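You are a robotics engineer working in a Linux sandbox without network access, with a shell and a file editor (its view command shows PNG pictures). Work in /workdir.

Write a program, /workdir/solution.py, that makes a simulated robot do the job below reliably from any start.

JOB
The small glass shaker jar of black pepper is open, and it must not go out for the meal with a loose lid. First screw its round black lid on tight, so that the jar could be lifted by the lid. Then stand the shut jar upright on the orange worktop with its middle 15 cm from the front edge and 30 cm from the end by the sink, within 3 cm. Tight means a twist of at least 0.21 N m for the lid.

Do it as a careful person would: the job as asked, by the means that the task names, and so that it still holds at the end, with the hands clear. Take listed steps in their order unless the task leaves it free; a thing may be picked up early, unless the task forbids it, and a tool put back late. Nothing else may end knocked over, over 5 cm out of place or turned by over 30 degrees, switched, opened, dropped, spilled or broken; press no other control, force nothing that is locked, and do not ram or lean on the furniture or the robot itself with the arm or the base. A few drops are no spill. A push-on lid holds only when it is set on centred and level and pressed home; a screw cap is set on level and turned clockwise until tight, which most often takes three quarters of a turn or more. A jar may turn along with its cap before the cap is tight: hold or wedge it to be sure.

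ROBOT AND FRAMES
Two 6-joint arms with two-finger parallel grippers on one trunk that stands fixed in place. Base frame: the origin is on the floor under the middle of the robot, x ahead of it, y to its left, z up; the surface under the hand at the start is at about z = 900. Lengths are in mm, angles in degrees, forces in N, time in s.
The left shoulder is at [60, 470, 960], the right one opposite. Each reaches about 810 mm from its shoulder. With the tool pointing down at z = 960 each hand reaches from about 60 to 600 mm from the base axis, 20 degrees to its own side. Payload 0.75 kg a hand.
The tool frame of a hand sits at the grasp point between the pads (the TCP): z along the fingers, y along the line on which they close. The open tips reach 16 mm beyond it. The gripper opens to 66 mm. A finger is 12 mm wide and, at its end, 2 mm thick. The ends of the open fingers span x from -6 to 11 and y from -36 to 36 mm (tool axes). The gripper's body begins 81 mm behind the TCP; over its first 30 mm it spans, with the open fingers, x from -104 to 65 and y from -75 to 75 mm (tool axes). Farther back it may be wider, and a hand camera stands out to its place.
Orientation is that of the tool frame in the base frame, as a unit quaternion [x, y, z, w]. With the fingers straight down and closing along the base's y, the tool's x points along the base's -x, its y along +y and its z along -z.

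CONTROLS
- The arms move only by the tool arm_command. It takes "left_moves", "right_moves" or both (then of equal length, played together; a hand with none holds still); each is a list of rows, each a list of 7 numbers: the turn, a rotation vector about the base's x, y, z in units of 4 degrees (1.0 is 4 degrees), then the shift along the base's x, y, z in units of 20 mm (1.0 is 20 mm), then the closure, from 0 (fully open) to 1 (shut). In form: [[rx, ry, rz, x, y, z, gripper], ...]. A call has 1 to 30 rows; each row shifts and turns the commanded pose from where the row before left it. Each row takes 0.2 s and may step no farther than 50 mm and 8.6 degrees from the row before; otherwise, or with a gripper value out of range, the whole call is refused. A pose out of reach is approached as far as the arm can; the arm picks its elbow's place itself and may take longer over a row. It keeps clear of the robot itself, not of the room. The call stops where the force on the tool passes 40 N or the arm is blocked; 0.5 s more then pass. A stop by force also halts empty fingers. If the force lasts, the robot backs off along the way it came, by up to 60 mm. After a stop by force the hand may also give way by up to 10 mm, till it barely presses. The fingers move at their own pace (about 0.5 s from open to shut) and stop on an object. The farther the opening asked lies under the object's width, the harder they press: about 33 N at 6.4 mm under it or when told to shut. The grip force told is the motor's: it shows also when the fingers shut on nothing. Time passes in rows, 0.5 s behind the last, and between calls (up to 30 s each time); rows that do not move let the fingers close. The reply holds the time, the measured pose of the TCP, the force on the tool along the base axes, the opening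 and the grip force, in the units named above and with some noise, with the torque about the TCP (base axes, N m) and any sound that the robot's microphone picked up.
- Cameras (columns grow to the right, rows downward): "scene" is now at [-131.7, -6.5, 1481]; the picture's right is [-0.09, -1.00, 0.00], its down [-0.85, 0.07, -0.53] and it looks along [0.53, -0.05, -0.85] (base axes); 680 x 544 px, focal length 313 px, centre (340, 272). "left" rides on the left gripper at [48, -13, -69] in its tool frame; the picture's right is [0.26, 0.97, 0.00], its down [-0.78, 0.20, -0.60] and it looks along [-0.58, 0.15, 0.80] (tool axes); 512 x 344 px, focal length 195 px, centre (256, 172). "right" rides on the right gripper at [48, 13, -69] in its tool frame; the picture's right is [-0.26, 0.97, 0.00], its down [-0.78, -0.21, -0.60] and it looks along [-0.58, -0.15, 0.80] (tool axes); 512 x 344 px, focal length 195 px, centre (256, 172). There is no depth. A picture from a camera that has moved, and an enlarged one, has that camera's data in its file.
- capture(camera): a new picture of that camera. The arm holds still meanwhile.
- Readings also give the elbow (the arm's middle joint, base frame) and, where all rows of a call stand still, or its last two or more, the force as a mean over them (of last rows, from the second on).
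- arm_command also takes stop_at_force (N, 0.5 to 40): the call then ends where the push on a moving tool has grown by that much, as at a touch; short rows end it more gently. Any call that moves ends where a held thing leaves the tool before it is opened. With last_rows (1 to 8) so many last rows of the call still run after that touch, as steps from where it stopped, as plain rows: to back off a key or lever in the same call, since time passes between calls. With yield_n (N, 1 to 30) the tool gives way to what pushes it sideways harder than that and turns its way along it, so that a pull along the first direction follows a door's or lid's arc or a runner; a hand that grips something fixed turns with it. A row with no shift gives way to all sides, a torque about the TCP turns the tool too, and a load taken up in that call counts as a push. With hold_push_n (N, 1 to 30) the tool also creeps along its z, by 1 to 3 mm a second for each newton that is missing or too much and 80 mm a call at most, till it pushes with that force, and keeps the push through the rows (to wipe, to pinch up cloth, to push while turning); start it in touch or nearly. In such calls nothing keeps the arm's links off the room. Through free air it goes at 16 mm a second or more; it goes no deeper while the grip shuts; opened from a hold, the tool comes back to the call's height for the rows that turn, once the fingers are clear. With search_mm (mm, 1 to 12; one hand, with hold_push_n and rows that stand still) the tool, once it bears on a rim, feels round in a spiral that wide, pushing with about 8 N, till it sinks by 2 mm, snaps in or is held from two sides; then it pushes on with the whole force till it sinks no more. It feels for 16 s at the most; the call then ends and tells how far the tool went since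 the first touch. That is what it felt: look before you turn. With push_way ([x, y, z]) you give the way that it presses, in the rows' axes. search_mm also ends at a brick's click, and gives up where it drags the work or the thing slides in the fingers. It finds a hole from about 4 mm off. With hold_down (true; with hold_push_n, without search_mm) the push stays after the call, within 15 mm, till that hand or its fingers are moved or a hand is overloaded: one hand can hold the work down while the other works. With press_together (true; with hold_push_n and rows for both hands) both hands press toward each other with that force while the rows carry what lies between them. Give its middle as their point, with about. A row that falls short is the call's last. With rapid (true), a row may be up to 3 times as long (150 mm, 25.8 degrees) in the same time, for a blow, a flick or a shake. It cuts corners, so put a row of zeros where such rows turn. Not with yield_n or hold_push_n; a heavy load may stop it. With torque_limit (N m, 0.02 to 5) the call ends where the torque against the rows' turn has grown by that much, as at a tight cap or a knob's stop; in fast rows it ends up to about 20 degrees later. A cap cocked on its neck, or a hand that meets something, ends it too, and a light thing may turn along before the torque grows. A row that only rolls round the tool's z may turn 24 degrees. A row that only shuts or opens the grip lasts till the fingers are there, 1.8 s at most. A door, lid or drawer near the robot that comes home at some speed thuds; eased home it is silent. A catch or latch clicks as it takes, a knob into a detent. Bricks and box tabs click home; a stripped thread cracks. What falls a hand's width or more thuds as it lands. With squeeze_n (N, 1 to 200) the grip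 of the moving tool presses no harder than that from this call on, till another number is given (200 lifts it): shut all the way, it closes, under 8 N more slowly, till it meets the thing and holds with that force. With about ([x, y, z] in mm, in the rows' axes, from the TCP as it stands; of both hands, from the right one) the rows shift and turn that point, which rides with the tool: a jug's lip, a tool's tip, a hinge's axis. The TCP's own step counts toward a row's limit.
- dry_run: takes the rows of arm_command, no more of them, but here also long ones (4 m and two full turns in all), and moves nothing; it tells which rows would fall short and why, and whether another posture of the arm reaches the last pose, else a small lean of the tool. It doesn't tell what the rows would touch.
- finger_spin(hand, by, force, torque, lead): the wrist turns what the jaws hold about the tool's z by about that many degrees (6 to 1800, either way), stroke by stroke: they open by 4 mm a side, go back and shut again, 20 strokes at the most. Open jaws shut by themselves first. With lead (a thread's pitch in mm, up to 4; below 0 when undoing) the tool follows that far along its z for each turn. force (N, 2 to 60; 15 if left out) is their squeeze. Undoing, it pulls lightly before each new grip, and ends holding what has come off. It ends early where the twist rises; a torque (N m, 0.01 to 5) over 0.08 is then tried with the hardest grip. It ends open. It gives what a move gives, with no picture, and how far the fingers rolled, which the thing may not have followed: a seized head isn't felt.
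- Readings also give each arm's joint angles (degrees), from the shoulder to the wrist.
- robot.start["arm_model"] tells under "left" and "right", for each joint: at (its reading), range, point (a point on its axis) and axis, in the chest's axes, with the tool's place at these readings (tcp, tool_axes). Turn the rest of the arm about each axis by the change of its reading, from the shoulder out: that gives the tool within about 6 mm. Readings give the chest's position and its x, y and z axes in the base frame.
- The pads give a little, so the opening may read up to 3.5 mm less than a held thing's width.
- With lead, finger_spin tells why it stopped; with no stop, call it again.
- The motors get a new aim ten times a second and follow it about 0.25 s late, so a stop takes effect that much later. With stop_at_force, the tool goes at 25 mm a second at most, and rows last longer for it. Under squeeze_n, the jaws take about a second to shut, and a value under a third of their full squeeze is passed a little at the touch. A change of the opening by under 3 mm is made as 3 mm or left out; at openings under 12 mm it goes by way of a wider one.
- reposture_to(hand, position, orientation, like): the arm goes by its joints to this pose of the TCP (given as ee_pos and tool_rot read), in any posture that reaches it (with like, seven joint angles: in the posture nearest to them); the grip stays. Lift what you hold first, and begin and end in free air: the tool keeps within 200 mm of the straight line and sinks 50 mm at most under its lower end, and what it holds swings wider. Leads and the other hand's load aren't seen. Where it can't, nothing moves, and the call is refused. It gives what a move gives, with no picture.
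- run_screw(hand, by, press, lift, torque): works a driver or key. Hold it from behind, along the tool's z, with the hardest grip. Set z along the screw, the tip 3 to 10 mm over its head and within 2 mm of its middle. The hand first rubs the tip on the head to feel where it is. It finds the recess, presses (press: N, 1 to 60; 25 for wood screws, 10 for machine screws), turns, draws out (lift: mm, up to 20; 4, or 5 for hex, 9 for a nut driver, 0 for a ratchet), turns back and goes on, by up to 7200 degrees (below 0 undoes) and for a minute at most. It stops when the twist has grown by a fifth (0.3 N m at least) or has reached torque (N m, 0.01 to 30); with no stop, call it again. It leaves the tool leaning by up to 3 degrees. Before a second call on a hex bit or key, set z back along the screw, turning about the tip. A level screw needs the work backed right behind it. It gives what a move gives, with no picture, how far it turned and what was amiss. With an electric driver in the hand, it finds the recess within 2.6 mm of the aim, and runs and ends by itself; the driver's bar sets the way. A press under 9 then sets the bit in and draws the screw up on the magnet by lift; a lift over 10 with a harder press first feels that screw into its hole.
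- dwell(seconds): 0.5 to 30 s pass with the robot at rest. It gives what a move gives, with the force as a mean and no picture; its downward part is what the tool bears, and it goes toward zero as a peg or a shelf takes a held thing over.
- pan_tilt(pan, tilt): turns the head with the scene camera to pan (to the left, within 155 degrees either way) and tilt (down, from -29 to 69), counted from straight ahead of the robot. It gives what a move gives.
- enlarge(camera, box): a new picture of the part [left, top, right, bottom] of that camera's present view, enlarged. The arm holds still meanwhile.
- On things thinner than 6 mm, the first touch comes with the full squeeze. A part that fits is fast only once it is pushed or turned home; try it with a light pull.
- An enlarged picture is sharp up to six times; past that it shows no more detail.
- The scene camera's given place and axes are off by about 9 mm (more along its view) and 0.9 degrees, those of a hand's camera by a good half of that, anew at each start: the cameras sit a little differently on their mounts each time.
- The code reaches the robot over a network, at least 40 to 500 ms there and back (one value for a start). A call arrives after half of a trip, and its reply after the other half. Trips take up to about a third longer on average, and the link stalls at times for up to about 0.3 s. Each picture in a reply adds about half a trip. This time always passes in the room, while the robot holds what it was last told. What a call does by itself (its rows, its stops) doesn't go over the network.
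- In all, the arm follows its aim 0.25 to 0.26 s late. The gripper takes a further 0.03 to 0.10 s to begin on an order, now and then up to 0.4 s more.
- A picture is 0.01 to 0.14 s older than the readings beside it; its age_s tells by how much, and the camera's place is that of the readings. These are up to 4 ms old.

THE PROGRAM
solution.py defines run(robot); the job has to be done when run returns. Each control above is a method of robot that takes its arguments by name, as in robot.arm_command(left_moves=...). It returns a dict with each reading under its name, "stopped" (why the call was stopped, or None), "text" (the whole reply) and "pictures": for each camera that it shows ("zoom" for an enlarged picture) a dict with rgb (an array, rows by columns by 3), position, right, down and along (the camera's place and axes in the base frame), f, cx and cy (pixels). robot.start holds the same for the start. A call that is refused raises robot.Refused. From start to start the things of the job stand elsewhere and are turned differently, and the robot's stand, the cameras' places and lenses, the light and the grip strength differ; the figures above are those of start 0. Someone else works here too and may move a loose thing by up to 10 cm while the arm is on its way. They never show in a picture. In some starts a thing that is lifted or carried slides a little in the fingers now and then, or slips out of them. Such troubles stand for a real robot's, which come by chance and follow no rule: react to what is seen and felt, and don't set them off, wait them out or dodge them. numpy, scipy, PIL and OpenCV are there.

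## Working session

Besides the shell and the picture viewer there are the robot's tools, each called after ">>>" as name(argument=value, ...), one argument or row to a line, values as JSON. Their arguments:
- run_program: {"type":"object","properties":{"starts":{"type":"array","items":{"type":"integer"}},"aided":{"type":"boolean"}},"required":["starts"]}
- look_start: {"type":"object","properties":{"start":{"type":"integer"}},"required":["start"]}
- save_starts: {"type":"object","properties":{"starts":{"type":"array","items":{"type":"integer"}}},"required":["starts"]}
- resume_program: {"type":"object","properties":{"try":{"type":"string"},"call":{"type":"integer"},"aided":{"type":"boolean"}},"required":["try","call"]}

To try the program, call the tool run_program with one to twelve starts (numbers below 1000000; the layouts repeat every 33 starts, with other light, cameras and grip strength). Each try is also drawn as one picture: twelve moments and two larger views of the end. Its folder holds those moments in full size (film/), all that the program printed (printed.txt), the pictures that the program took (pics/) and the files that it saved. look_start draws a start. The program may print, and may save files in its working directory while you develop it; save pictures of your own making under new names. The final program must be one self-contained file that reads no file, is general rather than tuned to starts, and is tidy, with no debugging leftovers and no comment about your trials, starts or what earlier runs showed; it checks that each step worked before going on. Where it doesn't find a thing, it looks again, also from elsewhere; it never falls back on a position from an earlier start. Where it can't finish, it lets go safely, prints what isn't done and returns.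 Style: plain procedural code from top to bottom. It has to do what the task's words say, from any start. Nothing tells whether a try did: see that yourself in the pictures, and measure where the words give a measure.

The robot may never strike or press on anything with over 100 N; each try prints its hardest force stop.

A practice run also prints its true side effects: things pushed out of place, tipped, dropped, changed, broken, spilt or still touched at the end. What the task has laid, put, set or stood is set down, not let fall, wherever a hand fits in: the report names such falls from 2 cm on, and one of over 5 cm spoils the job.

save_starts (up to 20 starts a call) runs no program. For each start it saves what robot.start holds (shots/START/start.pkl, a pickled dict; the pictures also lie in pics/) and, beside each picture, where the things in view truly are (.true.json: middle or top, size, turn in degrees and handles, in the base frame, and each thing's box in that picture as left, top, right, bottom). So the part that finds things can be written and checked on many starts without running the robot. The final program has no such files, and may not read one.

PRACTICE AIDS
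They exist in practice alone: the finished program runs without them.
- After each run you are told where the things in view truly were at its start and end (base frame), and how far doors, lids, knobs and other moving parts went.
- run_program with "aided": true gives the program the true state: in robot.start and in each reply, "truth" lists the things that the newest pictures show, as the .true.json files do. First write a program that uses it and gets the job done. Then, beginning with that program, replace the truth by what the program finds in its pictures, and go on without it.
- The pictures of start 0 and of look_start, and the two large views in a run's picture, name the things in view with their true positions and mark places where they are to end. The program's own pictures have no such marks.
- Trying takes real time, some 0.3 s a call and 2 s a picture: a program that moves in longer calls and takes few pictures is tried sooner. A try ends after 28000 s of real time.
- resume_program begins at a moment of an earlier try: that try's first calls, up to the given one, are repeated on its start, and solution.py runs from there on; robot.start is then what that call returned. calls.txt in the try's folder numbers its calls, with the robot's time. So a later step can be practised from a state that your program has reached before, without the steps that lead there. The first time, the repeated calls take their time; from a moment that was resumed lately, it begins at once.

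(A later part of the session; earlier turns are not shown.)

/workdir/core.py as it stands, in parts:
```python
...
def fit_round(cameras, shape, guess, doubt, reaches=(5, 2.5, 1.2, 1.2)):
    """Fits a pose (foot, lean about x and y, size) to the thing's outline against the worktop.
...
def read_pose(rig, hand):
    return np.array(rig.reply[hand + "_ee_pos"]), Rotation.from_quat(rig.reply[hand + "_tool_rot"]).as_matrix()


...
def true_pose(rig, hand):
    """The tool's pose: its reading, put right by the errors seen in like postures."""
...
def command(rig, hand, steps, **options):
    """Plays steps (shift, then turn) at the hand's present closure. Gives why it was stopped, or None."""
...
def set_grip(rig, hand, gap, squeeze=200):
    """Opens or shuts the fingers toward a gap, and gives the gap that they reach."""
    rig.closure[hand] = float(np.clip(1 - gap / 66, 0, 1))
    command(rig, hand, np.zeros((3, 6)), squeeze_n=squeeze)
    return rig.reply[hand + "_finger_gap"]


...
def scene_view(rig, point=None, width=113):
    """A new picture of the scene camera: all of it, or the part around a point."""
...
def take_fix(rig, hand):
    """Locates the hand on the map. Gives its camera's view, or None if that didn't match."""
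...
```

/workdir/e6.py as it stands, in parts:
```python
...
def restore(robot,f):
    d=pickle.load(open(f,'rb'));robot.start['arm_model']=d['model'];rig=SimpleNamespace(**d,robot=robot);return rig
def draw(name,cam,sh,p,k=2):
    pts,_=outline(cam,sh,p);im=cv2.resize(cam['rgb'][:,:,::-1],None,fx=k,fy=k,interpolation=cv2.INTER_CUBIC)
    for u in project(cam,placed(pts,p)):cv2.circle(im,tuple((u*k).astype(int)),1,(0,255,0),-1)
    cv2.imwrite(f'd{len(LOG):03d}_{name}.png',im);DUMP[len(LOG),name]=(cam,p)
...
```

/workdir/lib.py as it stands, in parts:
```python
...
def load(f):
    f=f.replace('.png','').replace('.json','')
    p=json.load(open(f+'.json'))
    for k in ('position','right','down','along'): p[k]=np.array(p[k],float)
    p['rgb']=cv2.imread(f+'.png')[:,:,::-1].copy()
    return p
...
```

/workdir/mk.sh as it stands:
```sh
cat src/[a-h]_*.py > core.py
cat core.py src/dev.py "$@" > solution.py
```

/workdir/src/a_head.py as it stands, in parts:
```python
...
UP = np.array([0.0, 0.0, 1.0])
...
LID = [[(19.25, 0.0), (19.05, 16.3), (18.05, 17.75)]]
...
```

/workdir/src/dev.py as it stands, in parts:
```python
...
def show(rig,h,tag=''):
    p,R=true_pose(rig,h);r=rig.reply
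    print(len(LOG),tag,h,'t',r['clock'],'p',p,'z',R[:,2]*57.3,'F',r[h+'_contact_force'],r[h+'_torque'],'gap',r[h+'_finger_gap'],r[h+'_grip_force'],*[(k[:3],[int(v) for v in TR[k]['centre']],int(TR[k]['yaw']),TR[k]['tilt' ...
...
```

```bash
cd /workdir; cat src/dev.py e6.py; cat lib.py mont.py; cat runs/008_start21/printed.txt | tail -60; tail -20 runs/008_start21/calls.txt
```

```text
import pickle,time,traceback
np.set_printoptions(precision=2,suppress=True,linewidth=220)
LOG=[];TR={};DUMP={}
class Spy:
    def __init__(s,robot):
        s._r=robot;s.start=robot.start;s.Refused=robot.Refused
        for t in robot.start.get('truth',[]):TR[t['name']]=t
    def __getattr__(s,n):
        def f(**k):
            r=getattr(s._r,n)(**k)
            for t in r.get('truth',[]):TR[t['name']]=t
            LOG.append((n,k,{a:b for a,b in r.items() if a!='pictures'}))
            ex=[l for l in r['text'].split('\n') if not l.startswith(('left_','right_','chest','head','clock','left joints','right joints','taken'))]
            if ex and n!='enlarge':print('   #',len(LOG),n,ex)
            return r
        return f
def show(rig,h,tag=''):
    p,R=true_pose(rig,h);r=rig.reply
    print(len(LOG),tag,h,'t',r['clock'],'p',p,'z',R[:,2]*57.3,'F',r[h+'_contact_force'],r[h+'_torque'],'gap',r[h+'_finger_gap'],r[h+'_grip_force'],*[(k[:3],[int(v) for v in TR[k]['centre']],int(TR[k]['yaw']),TR[k]['tilt']) for k in('spice jar','lid') if k in TR])
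def run(robot):
    try: main(Spy(robot))
    except Exception: traceback.print_exc();print(traceback.format_exc())
    finally: pickle.dump((LOG,DUMP),open('log.pkl','wb'))
    print('.'*10)
def prep(robot):
    rig=SimpleNamespace(robot=robot,reply=robot.start,mount={},fixes={h:[] for h in HANDS},closure={h:0. for h in HANDS},drive={h:np.zeros(7) for h in HANDS})
    for h in HANDS:
        P=SHOULDER[h]+[250,0,170];move(rig,h,P,attitude(h,P,90),40)
    rig.reply=robot.pan_tilt(pan=4,tilt=46);rest(rig)
    rig.scene=camera_of(robot.capture(camera='scene')['pictures']['scene'])
    co,ways=worktop_frame([rig.scene])
    tiles=[scene_view(rig,co+np.array(xy)@ways,int(0.43*rig.scene['f'])) for xy in((110,110),(110,380),(110,650),(110,900),(420,150),(420,500),(420,850))]
    draw_map(rig,tiles);views=[]
    for h,P,pitch in(('left',np.array([380,230,1060.]),90),('right',np.array([380,-120,1060.]),75)):
        move(rig,h,P,attitude(h,P,pitch));v=hand_view(rig,h);p,R=read_pose(rig,h)
        rig.mount[h]=fit_mount(dict(v,place=(v['place']-p)@R,axes=R.T@v['axes']))
        views.append(locate_camera(rig.pattern,v,True))
    T=scene_tilt(rig.scene['place'],views)
    rig.scene['axes']=T@rig.scene['axes'];tiles=draw_map(rig,tiles)
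    def find(sh,sd):
        f=likely_feet(rig.scene,sh,[co[0],co[0]+300,co[1],co[1]+900])[0]
        t=min(tiles,key=lambda t:span(project(t,f+[0,0,40])-[340,272]))
        return fit_round([t],sh,[*f,0,0,1],[10,10,.01,.01,.01,sd])[0]
    k=find(LID,.03)[5];rig.scene['place'][2]=TOP+(rig.scene['place'][2]-TOP)/k
    tiles=draw_map(rig,tiles);rig.corner,rig.ways=worktop_frame(tiles)
    DUMP['views']=[take_fix(rig,h) for h in HANDS];DUMP['tiles']=tiles
    rig.lid=find(LID,1e-4)[:3];rig.jar=find(JAR,1e-4)[:3];print('scale',k,'lid',rig.lid,'jar',rig.jar)
    return rig
def checkpoint(rig,name):
    d=dict(vars(rig));d.pop('robot');d['model']=rig.robot.start['arm_model'];pickle.dump(d,open(name+'.pkl','wb'));print('CHECKPOINT',name,len(LOG))
def restore(robot,f):
    d=pickle.load(open(f,'rb'));robot.start['arm_model']=d['model'];rig=SimpleNamespace(**d,robot=robot);return rig
def draw(name,cam,sh,p,k=2):
    pts,_=outline(cam,sh,p);im=cv2.resize(cam['rgb'][:,:,::-1],None,fx=k,fy=k,interpolation=cv2.INTER_CUBIC)
    for u in project(cam,placed(pts,p)):cv2.circle(im,tuple((u*k).astype(int)),1,(0,255,0),-1)
    cv2.imwrite(f'd{len(LOG):03d}_{name}.png',im);DUMP[len(LOG),name]=(cam,p)
def main(robot):
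    rig=prep(robot);L=rig.lid;J=rig.jar
    P=np.array([390,-130,1010.]);move(rig,'right',P,attitude('right',P,40,0,25));take_fix(rig,'right')
    h='left';d=J-L;R=turn(np.degrees(np.arctan2(d[1],d[0]))*UP)@turn([0,180,0])
    move(rig,h,L+140*UP,R);take_fix(rig,h);move(rig,h,L+50*UP,R,15);v=take_fix(rig,h)
    p,q=fit_round([v],LID,[*L,0,0,1],[10,10,.01,.01,.01,.03]);print('lid in hand view',p,q);draw('lid',v,LID,p)
    print(settle(rig,h,L+42*UP,R));show(rig,h)
    print(settle(rig,h,L+20*UP,R,1.0));show(rig,h)
    set_grip(rig,h,0,25);show(rig,h,'grip')
    move(rig,h,L+50*UP,R,10);v=take_fix(rig,h);show(rig,h,'lift');t,Rt=true_pose(rig,h)
    p,q=fit_round([v],LID,[*(t-20*UP),0,0,1],[3,3,3,2,2,1e-4]);print('in hand',(p[:3]-t)@Rt,p[3:],q);draw('held',v,LID,p)
    move(rig,h,L+145*UP,R,15)
    P=np.array([330,380,1060.]);move(rig,h,P,attitude(h,P,90));show(rig,h)
    h='right';G=J+66*UP;R=attitude(h,G,7,0,25);f=unit(flat(R[:,2]))
    move(rig,h,G-90*f+25*UP,R);v=take_fix(rig,h);show(rig,h,v and len(v['points']));print(rig.reply['right_joint angles'])
    print(settle(rig,h,G-50*f,R,2));show(rig,h)
    print(settle(rig,h,G-3*f,R,1.2));show(rig,h);print(rig.reply['right_joint angles'])
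    draw('side',hand_view(rig,h),JAR,np.array([*J,0,0,1]))
    set_grip(rig,h,0,10);show(rig,h,'grip');set_grip(rig,h,0,200);show(rig,h,'grip')
    z=scene_view(rig,J+70*UP);pj,q=fit_round([z],JAR,[*J,0,0,1],[5,5,.01,2,2,1e-4]);M=placed(100*UP,pj);print('jar',pj,q,M);draw('jar',z,JAR,pj)
    h='left';R=turn(np.degrees(np.arctan2(J[1],J[0]+120))*UP)@turn([0,180,0])
    move(rig,h,M+55*UP,R);v=take_fix(rig,h);t,Rt=true_pose(rig,h);z=scene_view(rig,J+90*UP);show(rig,h)
    for cams in([v],[z],[v,z]):
        p,q=fit_round(cams,LID,[*(t-20*UP),0,0,1],[3,3,3,2,2,1e-4]);off=(p[:3]-t)@Rt;print('in hand',off,p[3:],q)
    draw('held',v,LID,p);draw('heldz',z,LID,p)
    print(settle(rig,h,M+6*UP-R@off,R,1.0));show(rig,h);v=take_fix(rig,h);t,Rt=true_pose(rig,h);z=scene_view(rig,J+90*UP)
    p,q=fit_round([v,z],LID,[*(t+Rt@off),0,0,1],[3,3,3,2,2,1e-4]);print('lid-mouth',p[:3]-M,t+Rt@off-M,p[3:],q)
    draw('held',v,LID,p);draw('heldz',z,LID,p);draw('heldr',hand_view(rig,'right'),LID,p)
    rig.M=M;rig.off=off;rig.R=R;rest(rig);checkpoint(rig,'above')
import pickle,json,glob,numpy as np,cv2,os
from scipy.spatial.transform import Rotation as Rot
from mont import mont
np.set_printoptions(precision=2,suppress=True,linewidth=170)
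def shot(s):
    st=pickle.load(open(f'shots/{s}/start.pkl','rb'))
    th={}
    for c in ['left','right','scene']:
        for t in json.load(open(f'shots/{s}/pics/000_{c}.true.json'))['things']: th[t['name']]=t
    return st,th
def load(f):
    f=f.replace('.png','').replace('.json','')
    p=json.load(open(f+'.json'))
    for k in ('position','right','down','along'): p[k]=np.array(p[k],float)
    p['rgb']=cv2.imread(f+'.png')[:,:,::-1].copy()
    return p
def proj(p,X):
    d=np.asarray(X,float)-p['position']
    z=d@p['along']
    return np.stack([p['cx']+p['f']*(d@p['right'])/z,p['cy']+p['f']*(d@p['down'])/z],-1)
def rect(p,x0,x1,y0,y1,step=1.,z=900):
    xs=np.arange(x1,x0,-step);ys=np.arange(y1,y0,-step)
    X=np.stack(np.broadcast_arrays(xs[:,None],ys[None,:],z),-1).astype(float)
    uv=proj(p,X).astype(np.float32)-0.5
    uv[(X-p['position'])@p['along']<1]=-10
    return cv2.remap(p['rgb'],uv[...,0],uv[...,1],cv2.INTER_LINEAR)
def corner(th):
    t=th['right end of the worktop']['top']; return np.array([t[0]-410,t[1]-330])
import sys,cv2,numpy as np
def mont(files,out,cols=3,scale=1.0,labels=None):
    ims=[cv2.imread(f) if isinstance(f,str) else f for f in files]
    h=max(i.shape[0] for i in ims);w=max(i.shape[1] for i in ims)
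    rows=(len(ims)+cols-1)//cols
    M=np.zeros((rows*h,cols*w,3),np.uint8)
    for k,i in enumerate(ims):
        i=i.copy()
        if labels: cv2.putText(i,str(labels[k]),(5,20),0,0.6,(0,255,255),2)
        M[k//cols*h:k//cols*h+i.shape[0],k%cols*w:k%cols*w+i.shape[1]]=i
    if scale!=1: M=cv2.resize(M,None,fx=scale,fy=scale,interpolation=cv2.INTER_AREA if scale<1 else cv2.INTER_CUBIC)
    cv2.imwrite(out,M)
if __name__=='__main__':
    mont(sys.argv[4:],sys.argv[1],int(sys.argv[2]),float(sys.argv[3]),[f.split('/')[-3]+'/'+f.split('/')[-1] if f.count('/')>1 else f for f in sys.argv[4:]])
scale 1.0016436411008007 lid [296.1   55.88 900.  ] jar [348.19 163.94 900.  ]
lid in hand view [296.23  55.64 900.    -0.    -0.     1.  ] [np.float64(0.9666666666666667)]
True
32  left t 45.3 p [295.61  55.7  941.95] z [ -0.06   0.03 -57.3 ] F [2.9, -3.4, 6.0] [0.36, 0.12, -0.05] gap 66.0 0.0 ('spi', [349, 158, 950], 63, 0) ('lid', [297, 50, 909], -90, 0)
True
35  left t 48.6 p [296.73  55.95 919.88] z [ -0.1   -0.02 -57.3 ] F [-10.3, 17.4, -3.9] [-0.25, -0.29, -0.02] gap 66.0 0.1 ('spi', [349, 158, 950], 63, 0) ('lid', [297, 50, 909], -90, 0)
36 grip left t 50.8 p [296.24  55.17 920.1 ] z [ -0.37  -0.02 -57.3 ] F [-5.3, 7.6, 0.0] [0.15, 0.11, 0.01] gap 37.5 22.5 ('spi', [349, 158, 950], 63, 0) ('lid', [297, 50, 909], -90, 0)
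39 lift left t 53.5 p [297.2   54.99 942.43] z [ -0.22   0.73 -57.29] F [-0.4, 1.0, -7.4] [-0.34, -0.11, 0.03] gap 37.5 21.7 ('spi', [349, 158, 950], 63, 0) ('lid', [298, 50, 932], -90, 1)
in hand [-1.01  0.09 19.97] [ 0.82 -1.6   1.  ] [np.float64(0.7)]
41  left t 59.8 p [ 330.59  383.38 1073.71] z [ -2.94   6.88 -56.81] F [12.8, -4.8, 5.1] [-0.19, -0.19, -0.03] gap 37.5 22.0 ('spi', [349, 158, 950], 63, 0) ('lid', [333, 378, 1063], -173, 7)
44 85 right t 63.3 p [350.94  70.75 994.22] z [ 0.7  56.91 -6.67] F [-10.2, -12.4, 2.0] [-0.37, -0.09, -0.19] gap 66.0 0.1 ('spi', [349, 158, 950], 63, 0) ('lid', [333, 380, 1063], -173, 7)
[49.7, 29.3, 0.0, 96.4, 118.8, 46.5, -136.0]
True
45  right t 65.9 p [347.77 113.24 963.55] z [-0.5  56.88 -6.87] F [-10.0, -15.7, 3.7] [0.19, -0.11, 0.32] gap 66.0 0.0 ('spi', [349, 158, 950], 63, 0) ('lid', [332, 380, 1063], -173, 7)
True
46  right t 67.6 p [349.22 161.1  966.27] z [-0.66 56.83 -7.32] F [-12.3, -19.4, 3.6] [0.24, 0.09, 0.25] gap 66.0 0.1 ('spi', [349, 158, 950], 63, 0) ('lid', [332, 380, 1063], -173, 7)
[56.0, 44.3, 0.0, 74.0, 115.6, 38.9, -128.4]
49 grip right t 72.3 p [348.82 162.4  966.57] z [-0.78 56.83 -7.32] F [-9.2, -15.6, 4.4] [0.0, 0.04, 0.0] gap 41.2 8.8 ('spi', [350, 158, 950], 62, 0) ('lid', [332, 380, 1063], -173, 7)
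50 grip right t 73.7 p [348.82 162.6  966.57] z [-0.71 56.85 -7.16] F [-9.4, -15.2, 3.0] [0.15, 0.08, 0.08] gap 40.7 32.1 ('spi', [350, 158, 950], 62, 0) ('lid', [332, 380, 1063], -173, 7)
jar [346.71 160.35 900.    -2.76   1.33   1.  ] [np.float64(0.5901639344262295)] [349.03 165.17 999.86]
55  left t 78.1 p [ 346.93  164.26 1055.41] z [  4.84  -0.6  -57.09] F [-9.2, 10.1, -6.2] [0.23, 0.29, -0.03] gap 37.5 22.1 ('spi', [350, 159, 950], 62, 0) ('lid', [350, 158, 1044], -136, 5)
in hand [-1.08  0.26 21.21] [-1.38 -5.37  1.  ] [np.float64(0.5555555555555556)]
in hand [-0.19  0.13 19.86] [-0.11 -4.99  1.  ] [np.float64(0.7111111111111111)]
in hand [-0.89  0.22 20.87] [-0.13 -4.31  1.  ] [np.float64(0.5666666666666667), np.float64(0.7111111111111111)]
True
56  left t 80.7 p [ 349.07  164.79 1026.68] z [  0.32   0.36 -57.3 ] F [2.2, -2.3, 6.9] [0.3, 0.19, -0.02] gap 37.5 22.0 ('spi', [350, 159, 950], 62, 0) ('lid', [351, 159, 1015], -135, 0)
lid-mouth [1.06 0.94 5.15] [1.07 0.91 5.18] [ 0.07 -2.39  1.  ] [np.float64(0.5111111111111111), np.float64(0.5222222222222223)]
CHECKPOINT above 62
..........
43 63.3 s dwell
44 63.6 s capture
45 65.9 s arm_command
46 67.6 s arm_command
47 68.9 s dwell
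48 69.1 s capture
49 72.3 s arm_command
50 73.7 s arm_command
51 74.0 s enlarge
52 76.7 s arm_command
53 78.1 s dwell
54 78.4 s capture
55 79.2 s enlarge
56 80.7 s arm_command
57 82.0 s dwell
58 82.4 s capture
59 83.2 s enlarge
60 84.8 s dwell
61 85.1 s capture
62 86.7 s dwell
```

```bash
cd /workdir; ls runs/008_start21; python3 mont.py v/a.png 3 0.55 runs/008_start21/d0*.png
```

```text
above.pkl
calls.txt
d031_lid.png
d039_held.png
d048_side.png
d051_jar.png
d055_held.png
d055_heldz.png
d059_held.png
d059_heldz.png
d061_heldr.png
film
film.png
log.pkl
pics
printed.txt
solution.py
```

View /workdir/v/a.png

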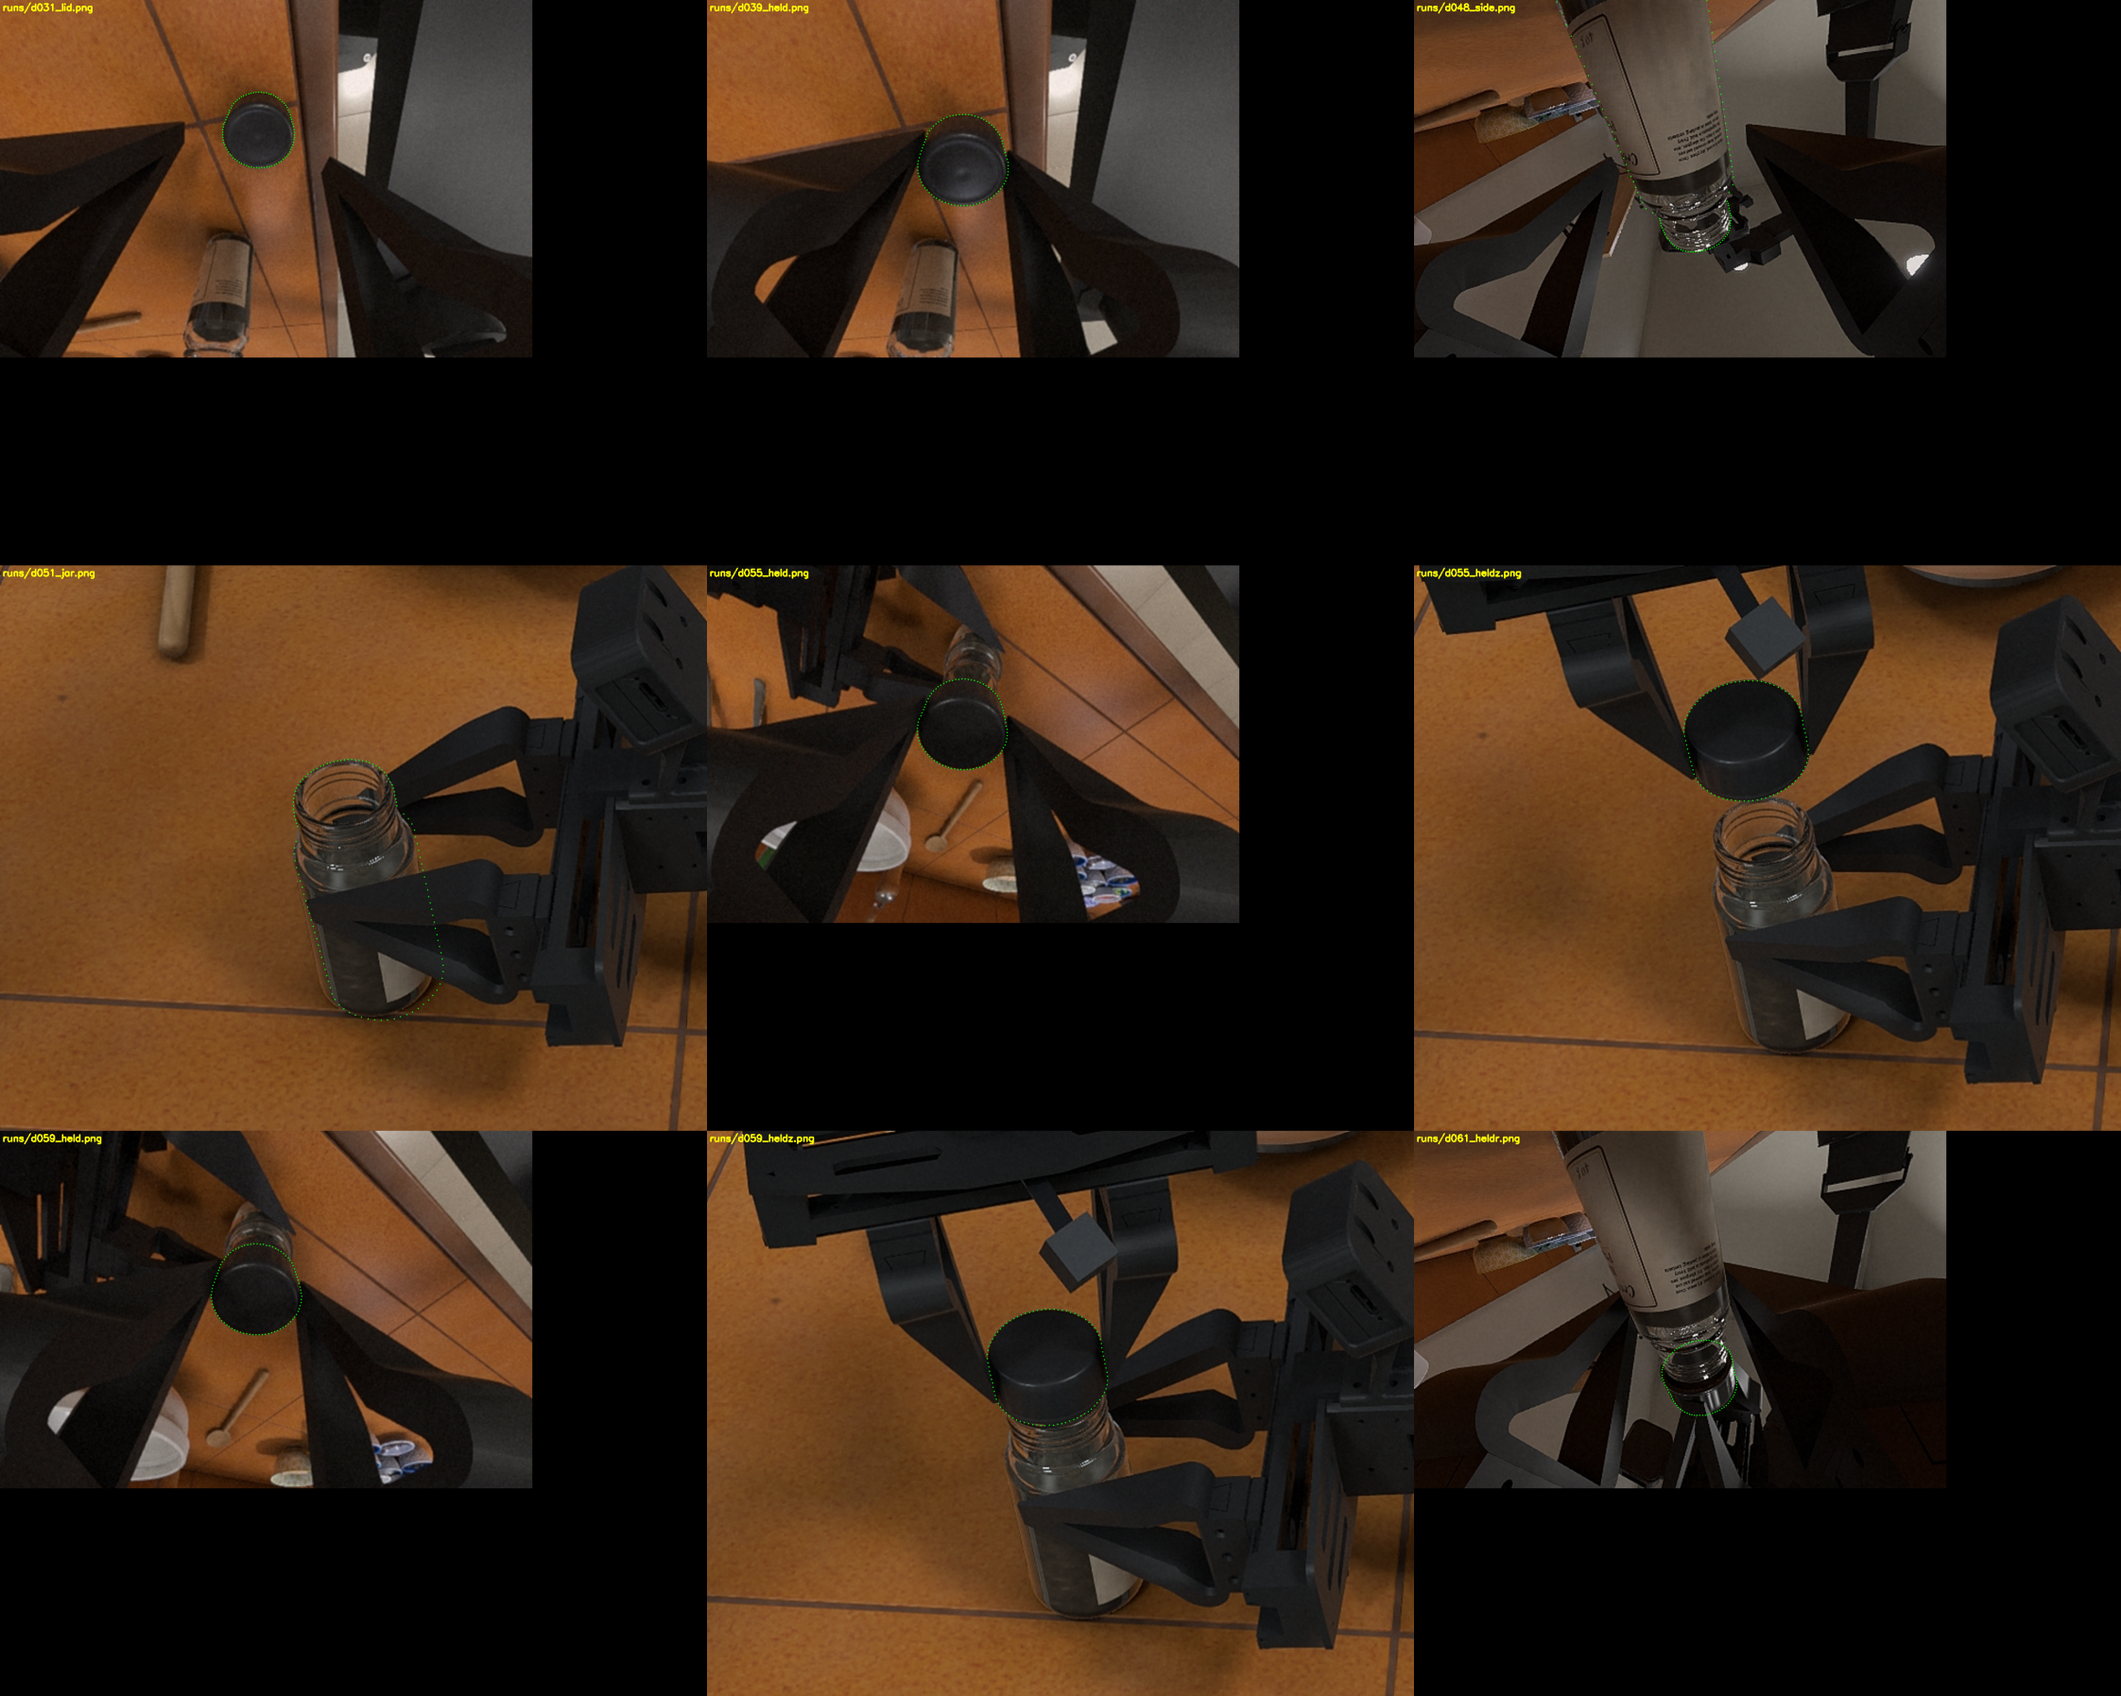

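```bash
cd /workdir; python3 - <<'E'
s=open('e6.py').read()
a=s.index('def checkpoint');b=s.index('def main')
open('src/dev2.py','w').write(s[a:b])
open('prep.py','w').write(s[:a])
E
cat > e7.py <<'E'
def look(rig,tag):
    h='left';v=take_fix(rig,h);t,Rt=true_pose(rig,h);z=scene_view(rig,rig.jar+90*UP)
    p,q=fit_round([z],LID,[*(t+Rt@rig.off),0,0,1],[1,1,3,2,2,1e-4]);show(rig,h,tag);print('   lid-mouth',p[:3]-rig.M,t+Rt@rig.off-rig.M,p[3:],q,v and len(v['points']))
    draw(tag,z,LID,p,1)
def main(robot):
    rig=restore(robot,'/workdir/runs/008_start21/above.pkl');h='left'
    print(robot.start['text'])
    print(command(rig,h,np.zeros((10,6)),hold_push_n=5));look(rig,'push')
    rig.reply=robot.finger_spin(hand=h,by=180,force=20,torque=0.35,lead=3);look(rig,'spin')
    rig.reply=robot.finger_spin(hand=h,by=720,force=20,torque=0.35,lead=3);look(rig,'spin')
E
sh mk.sh src/dev2.py e7.py
```

```text
(no output)
```

>>> resume_program(
  try="008_start21",
  call=62,
  aided=true,
)

```text
start 21: the program ran to its end; ended at 136 s after 12 calls; force stops 0; side effects: spice jar is still touched; picture: runs/009_start21/film.png
truly, at the start (base frame, mm): spice jar middle [349.0, 158.0, 950.0], turned 63.0 degrees; right end of the worktop top [660.0, 30.0, 900.0], turned -90.0 degrees; lid middle [297.0, 50.0, 909.0], turned -90.0 degrees; top right unit drawer middle [493.0, -50.0, 780.0], slid to 0.0 (shut 0.0, open 475.0); fork middle [620.0, -35.0, 911.0], turned -2.0 degrees; spoon middle [620.0, -85.0, 909.0], turned 3.0 degrees; steel cup middle [609.0, 491.0, 916.0], turned -90.0 degrees; mixing bowl middle [660.0, 120.0, 950.0], turned -90.0 degrees; wooden spoon middle [665.0, 305.0, 908.0], turned 10.0 degrees; olive bowl middle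 [590.0, 560.0, 920.0], turned -90.0 degrees
truly, at the end (base frame, mm): spice jar middle [349.0, 160.0, 950.0], turned 62.0 degrees; right end of the worktop top [660.0, 30.0, 900.0], turned -90.0 degrees; lid middle [349.0, 160.0, 995.0], turned 5.0 degrees; mixing bowl middle [660.0, 120.0, 950.0], turned -90.0 degrees; top right unit drawer middle [493.0, -50.0, 780.0], slid to 0.0 (shut 0.0, open 475.0); fork middle [620.0, -35.0, 911.0], turned -2.0 degrees; wooden spoon middle [665.0, 305.0, 908.0], turned 10.0 degrees; spoon middle [620.0, -85.0, 909.0], turned 3.0 degrees; second right unit drawer middle [493.0, -50.0, 636.0], slid to 0.0 (shut 0.0, open 475.0); steel cup middle [609.0, 491.0, 916.0], turned -90.0 degrees
truly, parts that move: top right unit drawer slides from 0 (shut) to 475 (open) mm: 0 at the start, 0 to 0 on the way, 0 at the end; second right unit drawer slides from 0 (shut) to 475 (open) mm: 0 at the start, 0 to 0 on the way, 0 at the end
clock: 86.7
left_ee_pos: [347.7, 162.2, 1027.4]
left_tool_rot: [-0.192, 0.981, -0.014, -0.033]
left_contact_force: [-0.2, -0.8, 3.3]
left_mean force: [-0.51, -0.29, 4.07]
left_torque: [0.22, 0.11, 0.02]
left_finger_gap: 37.5
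left_grip_force: 22.0
left_joint angles: [45.0, 12.7, 0.0, 79.7, 4.1, 88.4, 66.9]
left_elbow: [147.8, 382.2, 1239.0]
right_ee_pos: [346.4, 158.4, 966.2]
right_tool_rot: [0.542, -0.518, -0.464, -0.471]
right_contact_force: [-3.8, -6.1, 3.4]
right_mean force: [-4.19, -6.66, 3.38]
right_torque: [-0.05, -0.03, -0.03]
right_finger_gap: 40.7
right_grip_force: 32.3
right_joint angles: [56.1, 44.7, 0.0, 73.2, 115.5, 38.8, -128.3]
right_elbow: [200.9, -259.9, 1131.2]
chest position: [-0.2, -0.1, 960.0]
chest axes: [[1.0, 0.0, 0.0], [0.0, 1.0, 0.0], [0.0, 0.0, 1.0]]
head pan, tilt: [4.0, 46.1]
None
4 push left t 90.7 p [ 349.5   165.26 1020.68] z [  0.8   -0.19 -57.29] F [6.8, -6.1, 18.9] [0.5, 0.4, -0.04] gap 37.5 21.8 ('spi', [350, 159, 950], 62, 0) ('lid', [352, 159, 1009], -135, 1)
   lid-mouth [ 1.84  0.78 -0.1 ] [ 1.53  0.53 -0.03] [-0.03  0.2   1.  ] [np.float64(0.5777777777777777)] 172
   # 5 finger_spin ['fingers rolled: 180.0', 'strokes: 2']
8 spin left t 101.6 p [ 349.36  167.39 1006.95] z [  0.02   0.18 -57.3 ] F [1.6, -3.1, 4.3] [0.1, -0.06, 0.03] gap 57.5 0.1 ('spi', [350, 160, 950], 62, 0) ('lid', [350, 160, 996], 45, 0)
   lid-mouth [ -0.2    1.06 -13.41] [ -0.44   1.79 -13.78] [0.11 0.51 1.  ] [np.float64(0.3333333333333333)] 88
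   # 9 finger_spin ['stopped: the force on the tool changed by as much as was asked; the commanded pose is now the measured one', 'fingers rolled: 40.0', 'strokes: 1']
12 spin left t 134.6 p [ 347.6   168.39 1046.54] z [ -0.62   0.74 -57.29] F [-8.4, 8.4, -7.6] [-0.32, -0.2, 0.01] gap 66.0 0.1 ('spi', [349, 160, 950], 62, 0) ('lid', [349, 160, 995], 5, 0)
   lid-mouth [-2.34  3.86 28.91] [-2.5   3.86 25.83] [ 0.01 -0.02  1.  ] [np.float64(0.011111111111111112)] 50
..........
```

```bash
cd /workdir; cat runs/009_start21/calls.txt | tail -14; python3 - <<'E'
import pickle
L,D=pickle.load(open('runs/009_start21/log.pkl','rb'))
for n,k,r in L:
    if n=='finger_spin':print(n,k,r['text'],[ (a,b) for a,b in r.items() if a not in('text','truth') and not a.startswith(('left','right'))]);print([t for t in r.get('truth',[]) if t['name'] in('lid','spice jar')])
E
```

```text
61 85.1 s capture
62 86.7 s dwell
63 89.5 s arm_command
64 90.7 s dwell
65 91.0 s capture
66 92.0 s enlarge
67 100.3 s finger_spin
68 101.6 s dwell
69 101.9 s capture
70 102.5 s enlarge
71 133.2 s finger_spin
72 134.6 s dwell
73 134.9 s capture
74 135.6 s enlarge
finger_spin {'hand': 'left', 'by': 180, 'force': 20, 'torque': 0.35, 'lead': 3} clock: 100.3
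left_ee_pos: [348.1, 163.2, 1009.9]
left_tool_rot: [0.981, 0.191, -0.034, 0.015]
left_contact_force: [2.5, -4.2, 5.5]
left_mean force: [2.97, -3.92, 5.51]
left_torque: [0.09, -0.08, 0.06]
left_finger_gap: 57.5
left_grip_force: 0.0
left_joint angles: [44.8, 12.8, 0.0, 82.9, 4.1, 85.0, -113.6]
left_elbow: [148.0, 382.0, 1239.1]
right_ee_pos: [346.0, 158.9, 966.0]
right_tool_rot: [0.542, -0.517, -0.465, -0.472]
right_contact_force: [-1.3, -2.9, 3.5]
right_mean force: [-2.04, -2.47, 2.74]
right_torque: [-0.07, -0.1, 0.07]
right_finger_gap: 40.5
right_grip_force: 31.1
right_joint angles: [56.1, 44.8, 0.0, 73.1, 115.6, 38.8, -128.4]
right_elbow: [201.1, -259.0, 1131.0]
chest position: [-0.2, -0.1, 960.0]
chest axes: [[1.0, 0.0, 0.0], [0.0, 1.0, 0.0], [0.0, 0.0, 1.0]]
head pan, tilt: [4.0, 46.1]
fingers rolled: 180.0
strokes: 2 [('stopped', None), ('clock', 100.3), ('chest position', [-0.2, -0.1, 960.0]), ('chest axes', [[1.0, 0.0, 0.0], [0.0, 1.0, 0.0], [0.0, 0.0, 1.0]]), ('head pan, tilt', [4.0, 46.1]), ('fingers rolled', 180.0), ('strokes', 2)]
[{'name': 'spice jar', 'centre': [350.0, 160.0, 950.0], 'size': [43.0, 43.0, 100.0], 'yaw': 62.0, 'tilt': 0, 'foot_top_z': [900.0, 1000.0]}, {'name': 'lid', 'centre': [350.0, 160.0, 996.0], 'size': [39.0, 39.0, 18.0], 'yaw': 45.0, 'tilt': 0, 'foot_top_z': [987.0, 1005.0]}]
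finger_spin {'hand': 'left', 'by': 720, 'force': 20, 'torque': 0.35, 'lead': 3} clock: 133.2
left_ee_pos: [346.2, 164.3, 1048.5]
left_tool_rot: [0.953, -0.299, -0.03, 0.024]
left_contact_force: [-9.0, 10.3, -9.2]
left_torque: [-0.32, -0.19, 0.04]
left_finger_gap: 66.0
left_grip_force: 0.1
left_joint angles: [44.9, 12.9, 0.0, 75.5, 4.1, 93.4, -169.7]
left_elbow: [148.0, 382.0, 1239.1]
right_ee_pos: [345.4, 159.6, 966.2]
right_tool_rot: [0.542, -0.517, -0.466, -0.471]
right_contact_force: [-0.1, -1.8, 0.5]
right_torque: [-0.03, -0.03, 0.11]
right_finger_gap: 40.5
right_grip_force: 31.3
right_joint angles: [56.2, 44.9, 0.0, 73.0, 115.6, 38.9, -128.3]
right_elbow: [201.1, -259.0, 1131.0]
chest position: [-0.2, -0.1, 960.0]
chest axes: [[1.0, 0.0, 0.0], [0.0, 1.0, 0.0], [0.0, 0.0, 1.0]]
head pan, tilt: [4.0, 46.1]
stopped: the force on the tool changed by as much as was asked; the commanded pose is now the measured one
fingers rolled: 40.0
strokes: 1 [('stopped', 'the force on the tool changed by as much as was asked; the commanded pose is now the measured one'), ('clock', 133.2), ('chest position', [-0.2, -0.1, 960.0]), ('chest axes', [[1.0, 0.0, 0.0], [0.0, 1.0, 0.0], [0.0, 0.0, 1.0]]), ('head pan, tilt', [4.0, 46.1]), ('fingers rolled', 40.0), ('strokes', 1)]
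[{'name': 'spice jar', 'centre': [349.0, 160.0, 950.0], 'size': [43.0, 43.0, 100.0], 'yaw': 62.0, 'tilt': 0, 'foot_top_z': [900.0, 1000.0]}, {'name': 'lid', 'centre': [349.0, 160.0, 995.0], 'size': [39.0, 39.0, 18.0], 'yaw': 5.0, 'tilt': 0, 'foot_top_z': [986.0, 1005.0]}]
```

View /workdir/runs/009_start21/film.png

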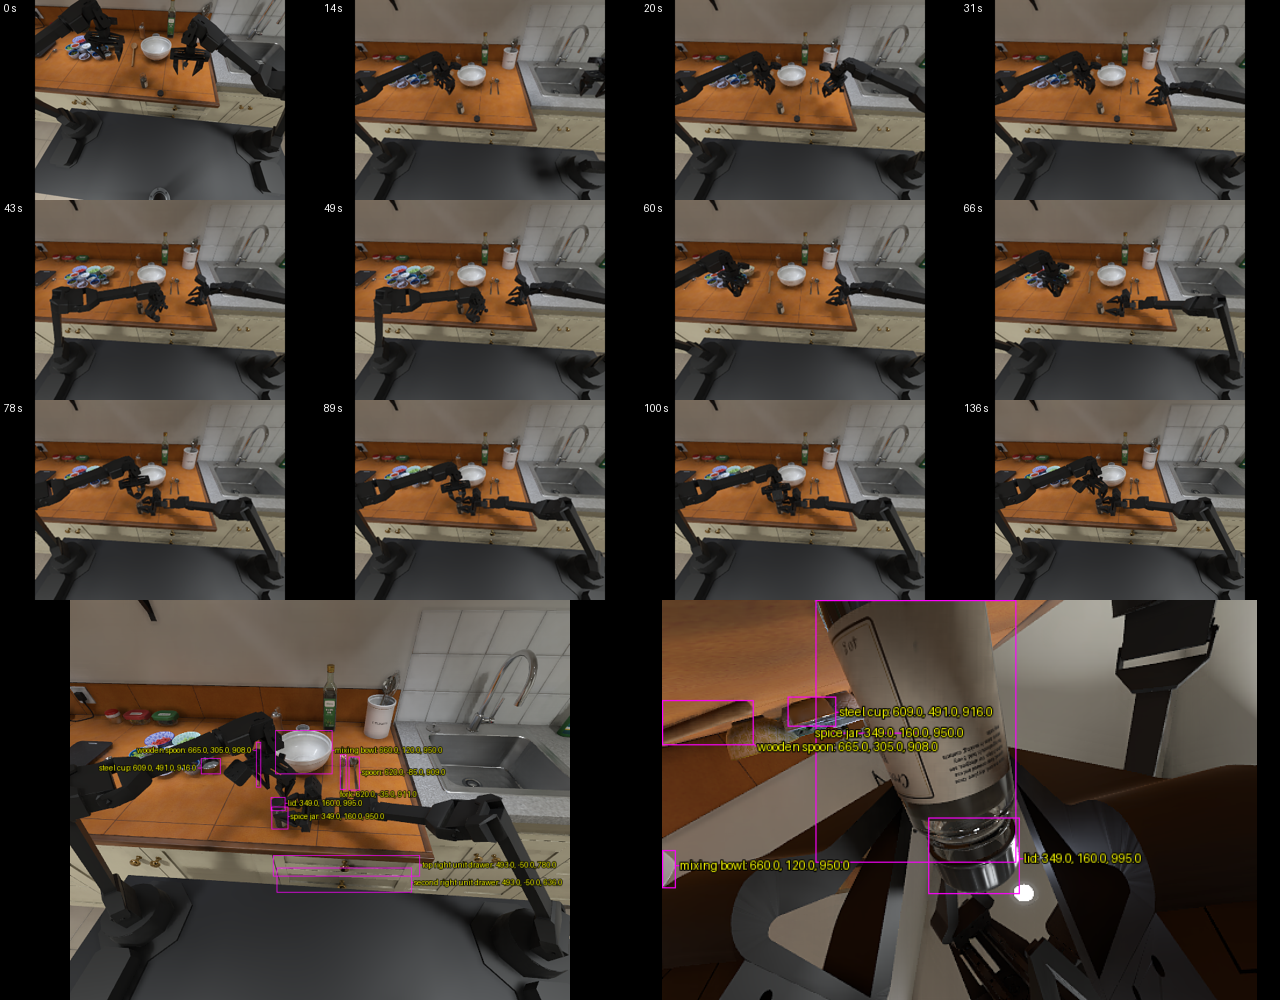

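```bash
cd /workdir; cat > e7.py <<'E'
def look(rig,tag):
    h='left';v=take_fix(rig,h);t,Rt=true_pose(rig,h);z=scene_view(rig,rig.jar+90*UP)
    p,q=fit_round([z],LID,[*(t+Rt@rig.off),0,0,1],[1,1,3,2,2,1e-4]);show(rig,h,tag);print('   lid-mouth',p[:3]-rig.M,t+Rt@rig.off-rig.M,p[3:],q,v and len(v['points']))
    draw(tag,z,LID,p,1)
def main(robot):
    rig=restore(robot,'/workdir/runs/008_start21/above.pkl');h='left'
    print(command(rig,h,np.zeros((10,6)),hold_push_n=6,search_mm=4));look(rig,'push')
    set_grip(rig,h,0,200)
    def st(n,a,**k):
        s=command(rig,h,[[0,0,0,*(a*read_pose(rig,h)[1][:,2])]]*n,**k);r=rig.reply
        scene_view(rig,rig.jar+130*UP,200)
        print('J6',r['left_joint angles'][6],'Tz',r['left_torque'][2],r['right_torque'][2],'Fz',r['left_contact_force'][2],'z',r['left_ee_pos'],TR['lid']['centre'],TR['lid']['yaw'],TR['spice jar']['yaw'],r['clock']);return s
    for i in range(5):st(4,10,torque_limit=0.4)
    set_grip(rig,h,56);st(15,-20);set_grip(rig,h,0)
    n=0
    for i in range(14):
        if st(4,5,torque_limit=0.4):
            n+=1
            if n>1:break
E
sh mk.sh src/dev2.py e7.py
```

```text
(no output)
```

>>> resume_program(
  try="008_start21",
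  call=62,
  aided=true,
)

```text
start 21: the program ran to its end; ended at 146 s after 47 calls; force stops 0; side effects: spice jar is still touched; spice jar/cap is still touched; picture: runs/010_start21/film.png
truly, at the start (base frame, mm): spice jar middle [349.0, 158.0, 950.0], turned 63.0 degrees; right end of the worktop top [660.0, 30.0, 900.0], turned -90.0 degrees; lid middle [297.0, 50.0, 909.0], turned -90.0 degrees; top right unit drawer middle [493.0, -50.0, 780.0], slid to 0.0 (shut 0.0, open 475.0); fork middle [620.0, -35.0, 911.0], turned -2.0 degrees; spoon middle [620.0, -85.0, 909.0], turned 3.0 degrees; steel cup middle [609.0, 491.0, 916.0], turned -90.0 degrees; mixing bowl middle [660.0, 120.0, 950.0], turned -90.0 degrees; wooden spoon middle [665.0, 305.0, 908.0], turned 10.0 degrees; olive bowl middle [590.0, 560.0, 920.0], turned -90.0 degrees
truly, at the end (base frame, mm): spice jar middle [346.0, 152.0, 954.0], turned 48.0 degrees; right end of the worktop top [660.0, 30.0, 900.0], turned -90.0 degrees; lid middle [348.0, 158.0, 998.0], turned 102.0 degrees; mixing bowl middle [660.0, 120.0, 950.0], turned -90.0 degrees; top right unit drawer middle [493.0, -50.0, 780.0], slid to 0.0 (shut 0.0, open 475.0); fork middle [620.0, -35.0, 911.0], turned -2.0 degrees; wooden spoon middle [665.0, 305.0, 908.0], turned 10.0 degrees; spoon middle [620.0, -85.0, 909.0], turned 3.0 degrees; second right unit drawer middle [493.0, -50.0, 636.0], slid to 0.0 (shut 0.0, open 475.0); steel cup middle [609.0, 491.0, 916.0], turned -90.0 degrees
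truly, parts that move: top right unit drawer slides from 0 (shut) to 475 (open) mm: 0 at the start, 0 to 0 on the way, 0 at the end; second right unit drawer slides from 0 (shut) to 475 (open) mm: 0 at the start, 0 to 0 on the way, 0 at the end
since the first touch: [1.1, 0.6, -6.9]', 'stopped in row 10 (left hand): it sank and bears again, or is held from two sides; the commanded pose is now the measured one']
stopped in row 10 (left hand): it sank and bears again, or is held from two sides; the commanded pose is now the measured one
4 push left t 95.1 p [ 350.53  166.02 1014.13] z [  1.07  -0.36 -57.29] F [7.5, -6.5, 7.1] [0.26, 0.25, -0.02] gap 37.5 22.0 ('spi', [350, 159, 950], 62, 0) ('lid', [353, 160, 1003], -136, 17)
   lid-mouth [ 2.09  1.31 -8.33] [ 2.67  1.22 -6.58] [-3.02 11.23  1.  ] [np.float64(0.5666666666666667)] 166
J6 26.6 Tz 0.02 -0.09 Fz -3.7 z [348.2, 162.3, 1016.9] [351.0, 160.0, 1003.0] -176.0 62.0 99.5
J6 -13.5 Tz 0.08 -0.06 Fz -8.1 z [346.7, 162.0, 1017.9] [350.0, 159.0, 1004.0] 144.0 62.0 101.5
J6 -54.3 Tz 0.06 -0.01 Fz -7.1 z [346.2, 161.3, 1018.4] [348.0, 158.0, 1004.0] 104.0 62.0 103.6
J6 -94.6 Tz 0.05 0.05 Fz -1.1 z [346.1, 161.6, 1018.8] [348.0, 158.0, 1004.0] 64.0 62.0 105.6
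J6 -134.9 Tz 0.05 0.04 Fz -4.7 z [346.4, 162.3, 1018.9] [348.0, 160.0, 1004.0] 24.0 62.0 107.6
J6 163.9 Tz -0.05 0.0 Fz 3.5 z [349.5, 161.3, 1014.1] [350.0, 160.0, 998.0] 26.0 62.0 113.6
J6 144.5 Tz 0.08 -0.01 Fz 0.1 z [349.0, 161.0, 1014.3] [350.0, 160.0, 998.0] 5.0 62.0 117.3
J6 124.1 Tz 0.01 -0.09 Fz 8.8 z [348.7, 161.1, 1014.0] [350.0, 160.0, 997.0] -15.0 62.0 119.5
J6 103.7 Tz 0.05 0.01 Fz 3.4 z [348.9, 161.6, 1014.2] [351.0, 160.0, 997.0] -35.0 62.0 121.5
J6 83.7 Tz 0.13 -0.1 Fz 0.0 z [348.8, 162.6, 1014.6] [351.0, 161.0, 997.0] -55.0 61.0 123.6
J6 63.4 Tz 0.14 -0.12 Fz -2.3 z [349.1, 163.6, 1014.6] [351.0, 162.0, 998.0] -75.0 61.0 125.6
J6 43.5 Tz 0.13 -0.23 Fz -4.8 z [349.0, 164.9, 1014.9] [351.0, 162.0, 998.0] -95.0 61.0 127.7
J6 23.3 Tz 0.17 -0.16 Fz -3.4 z [350.1, 166.1, 1015.2] [352.0, 163.0, 998.0] -115.0 61.0 129.8
J6 3.2 Tz 0.23 -0.15 Fz -4.9 z [350.9, 167.6, 1015.3] [353.0, 164.0, 998.0] -136.0 61.0 131.9
J6 -17.1 Tz 0.23 -0.24 Fz -5.0 z [352.1, 168.8, 1015.4] [353.0, 165.0, 998.0] -157.0 60.0 134.0
J6 -36.7 Tz 0.38 -0.31 Fz -4.7 z [352.9, 168.7, 1016.2] [354.0, 165.0, 997.0] -176.0 60.0 136.1
J6 -57.1 Tz 0.33 -0.33 Fz -2.4 z [352.8, 168.0, 1016.6] [353.0, 164.0, 997.0] 163.0 60.0 138.3
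J6 -77.3 Tz 0.32 -0.29 Fz -3.5 z [351.4, 165.6, 1017.0] [351.0, 162.0, 998.0] 142.0 62.0 140.4
J6 -96.7 Tz 0.47 -0.39 Fz -7.4 z [351.0, 164.0, 1017.5] [350.0, 160.0, 998.0] 122.0 58.0 142.6
J6 -116.4 Tz 0.63 -0.36 Fz -2.2 z [349.6, 161.4, 1018.1] [348.0, 158.0, 998.0] 102.0 48.0 145.2
..........
```

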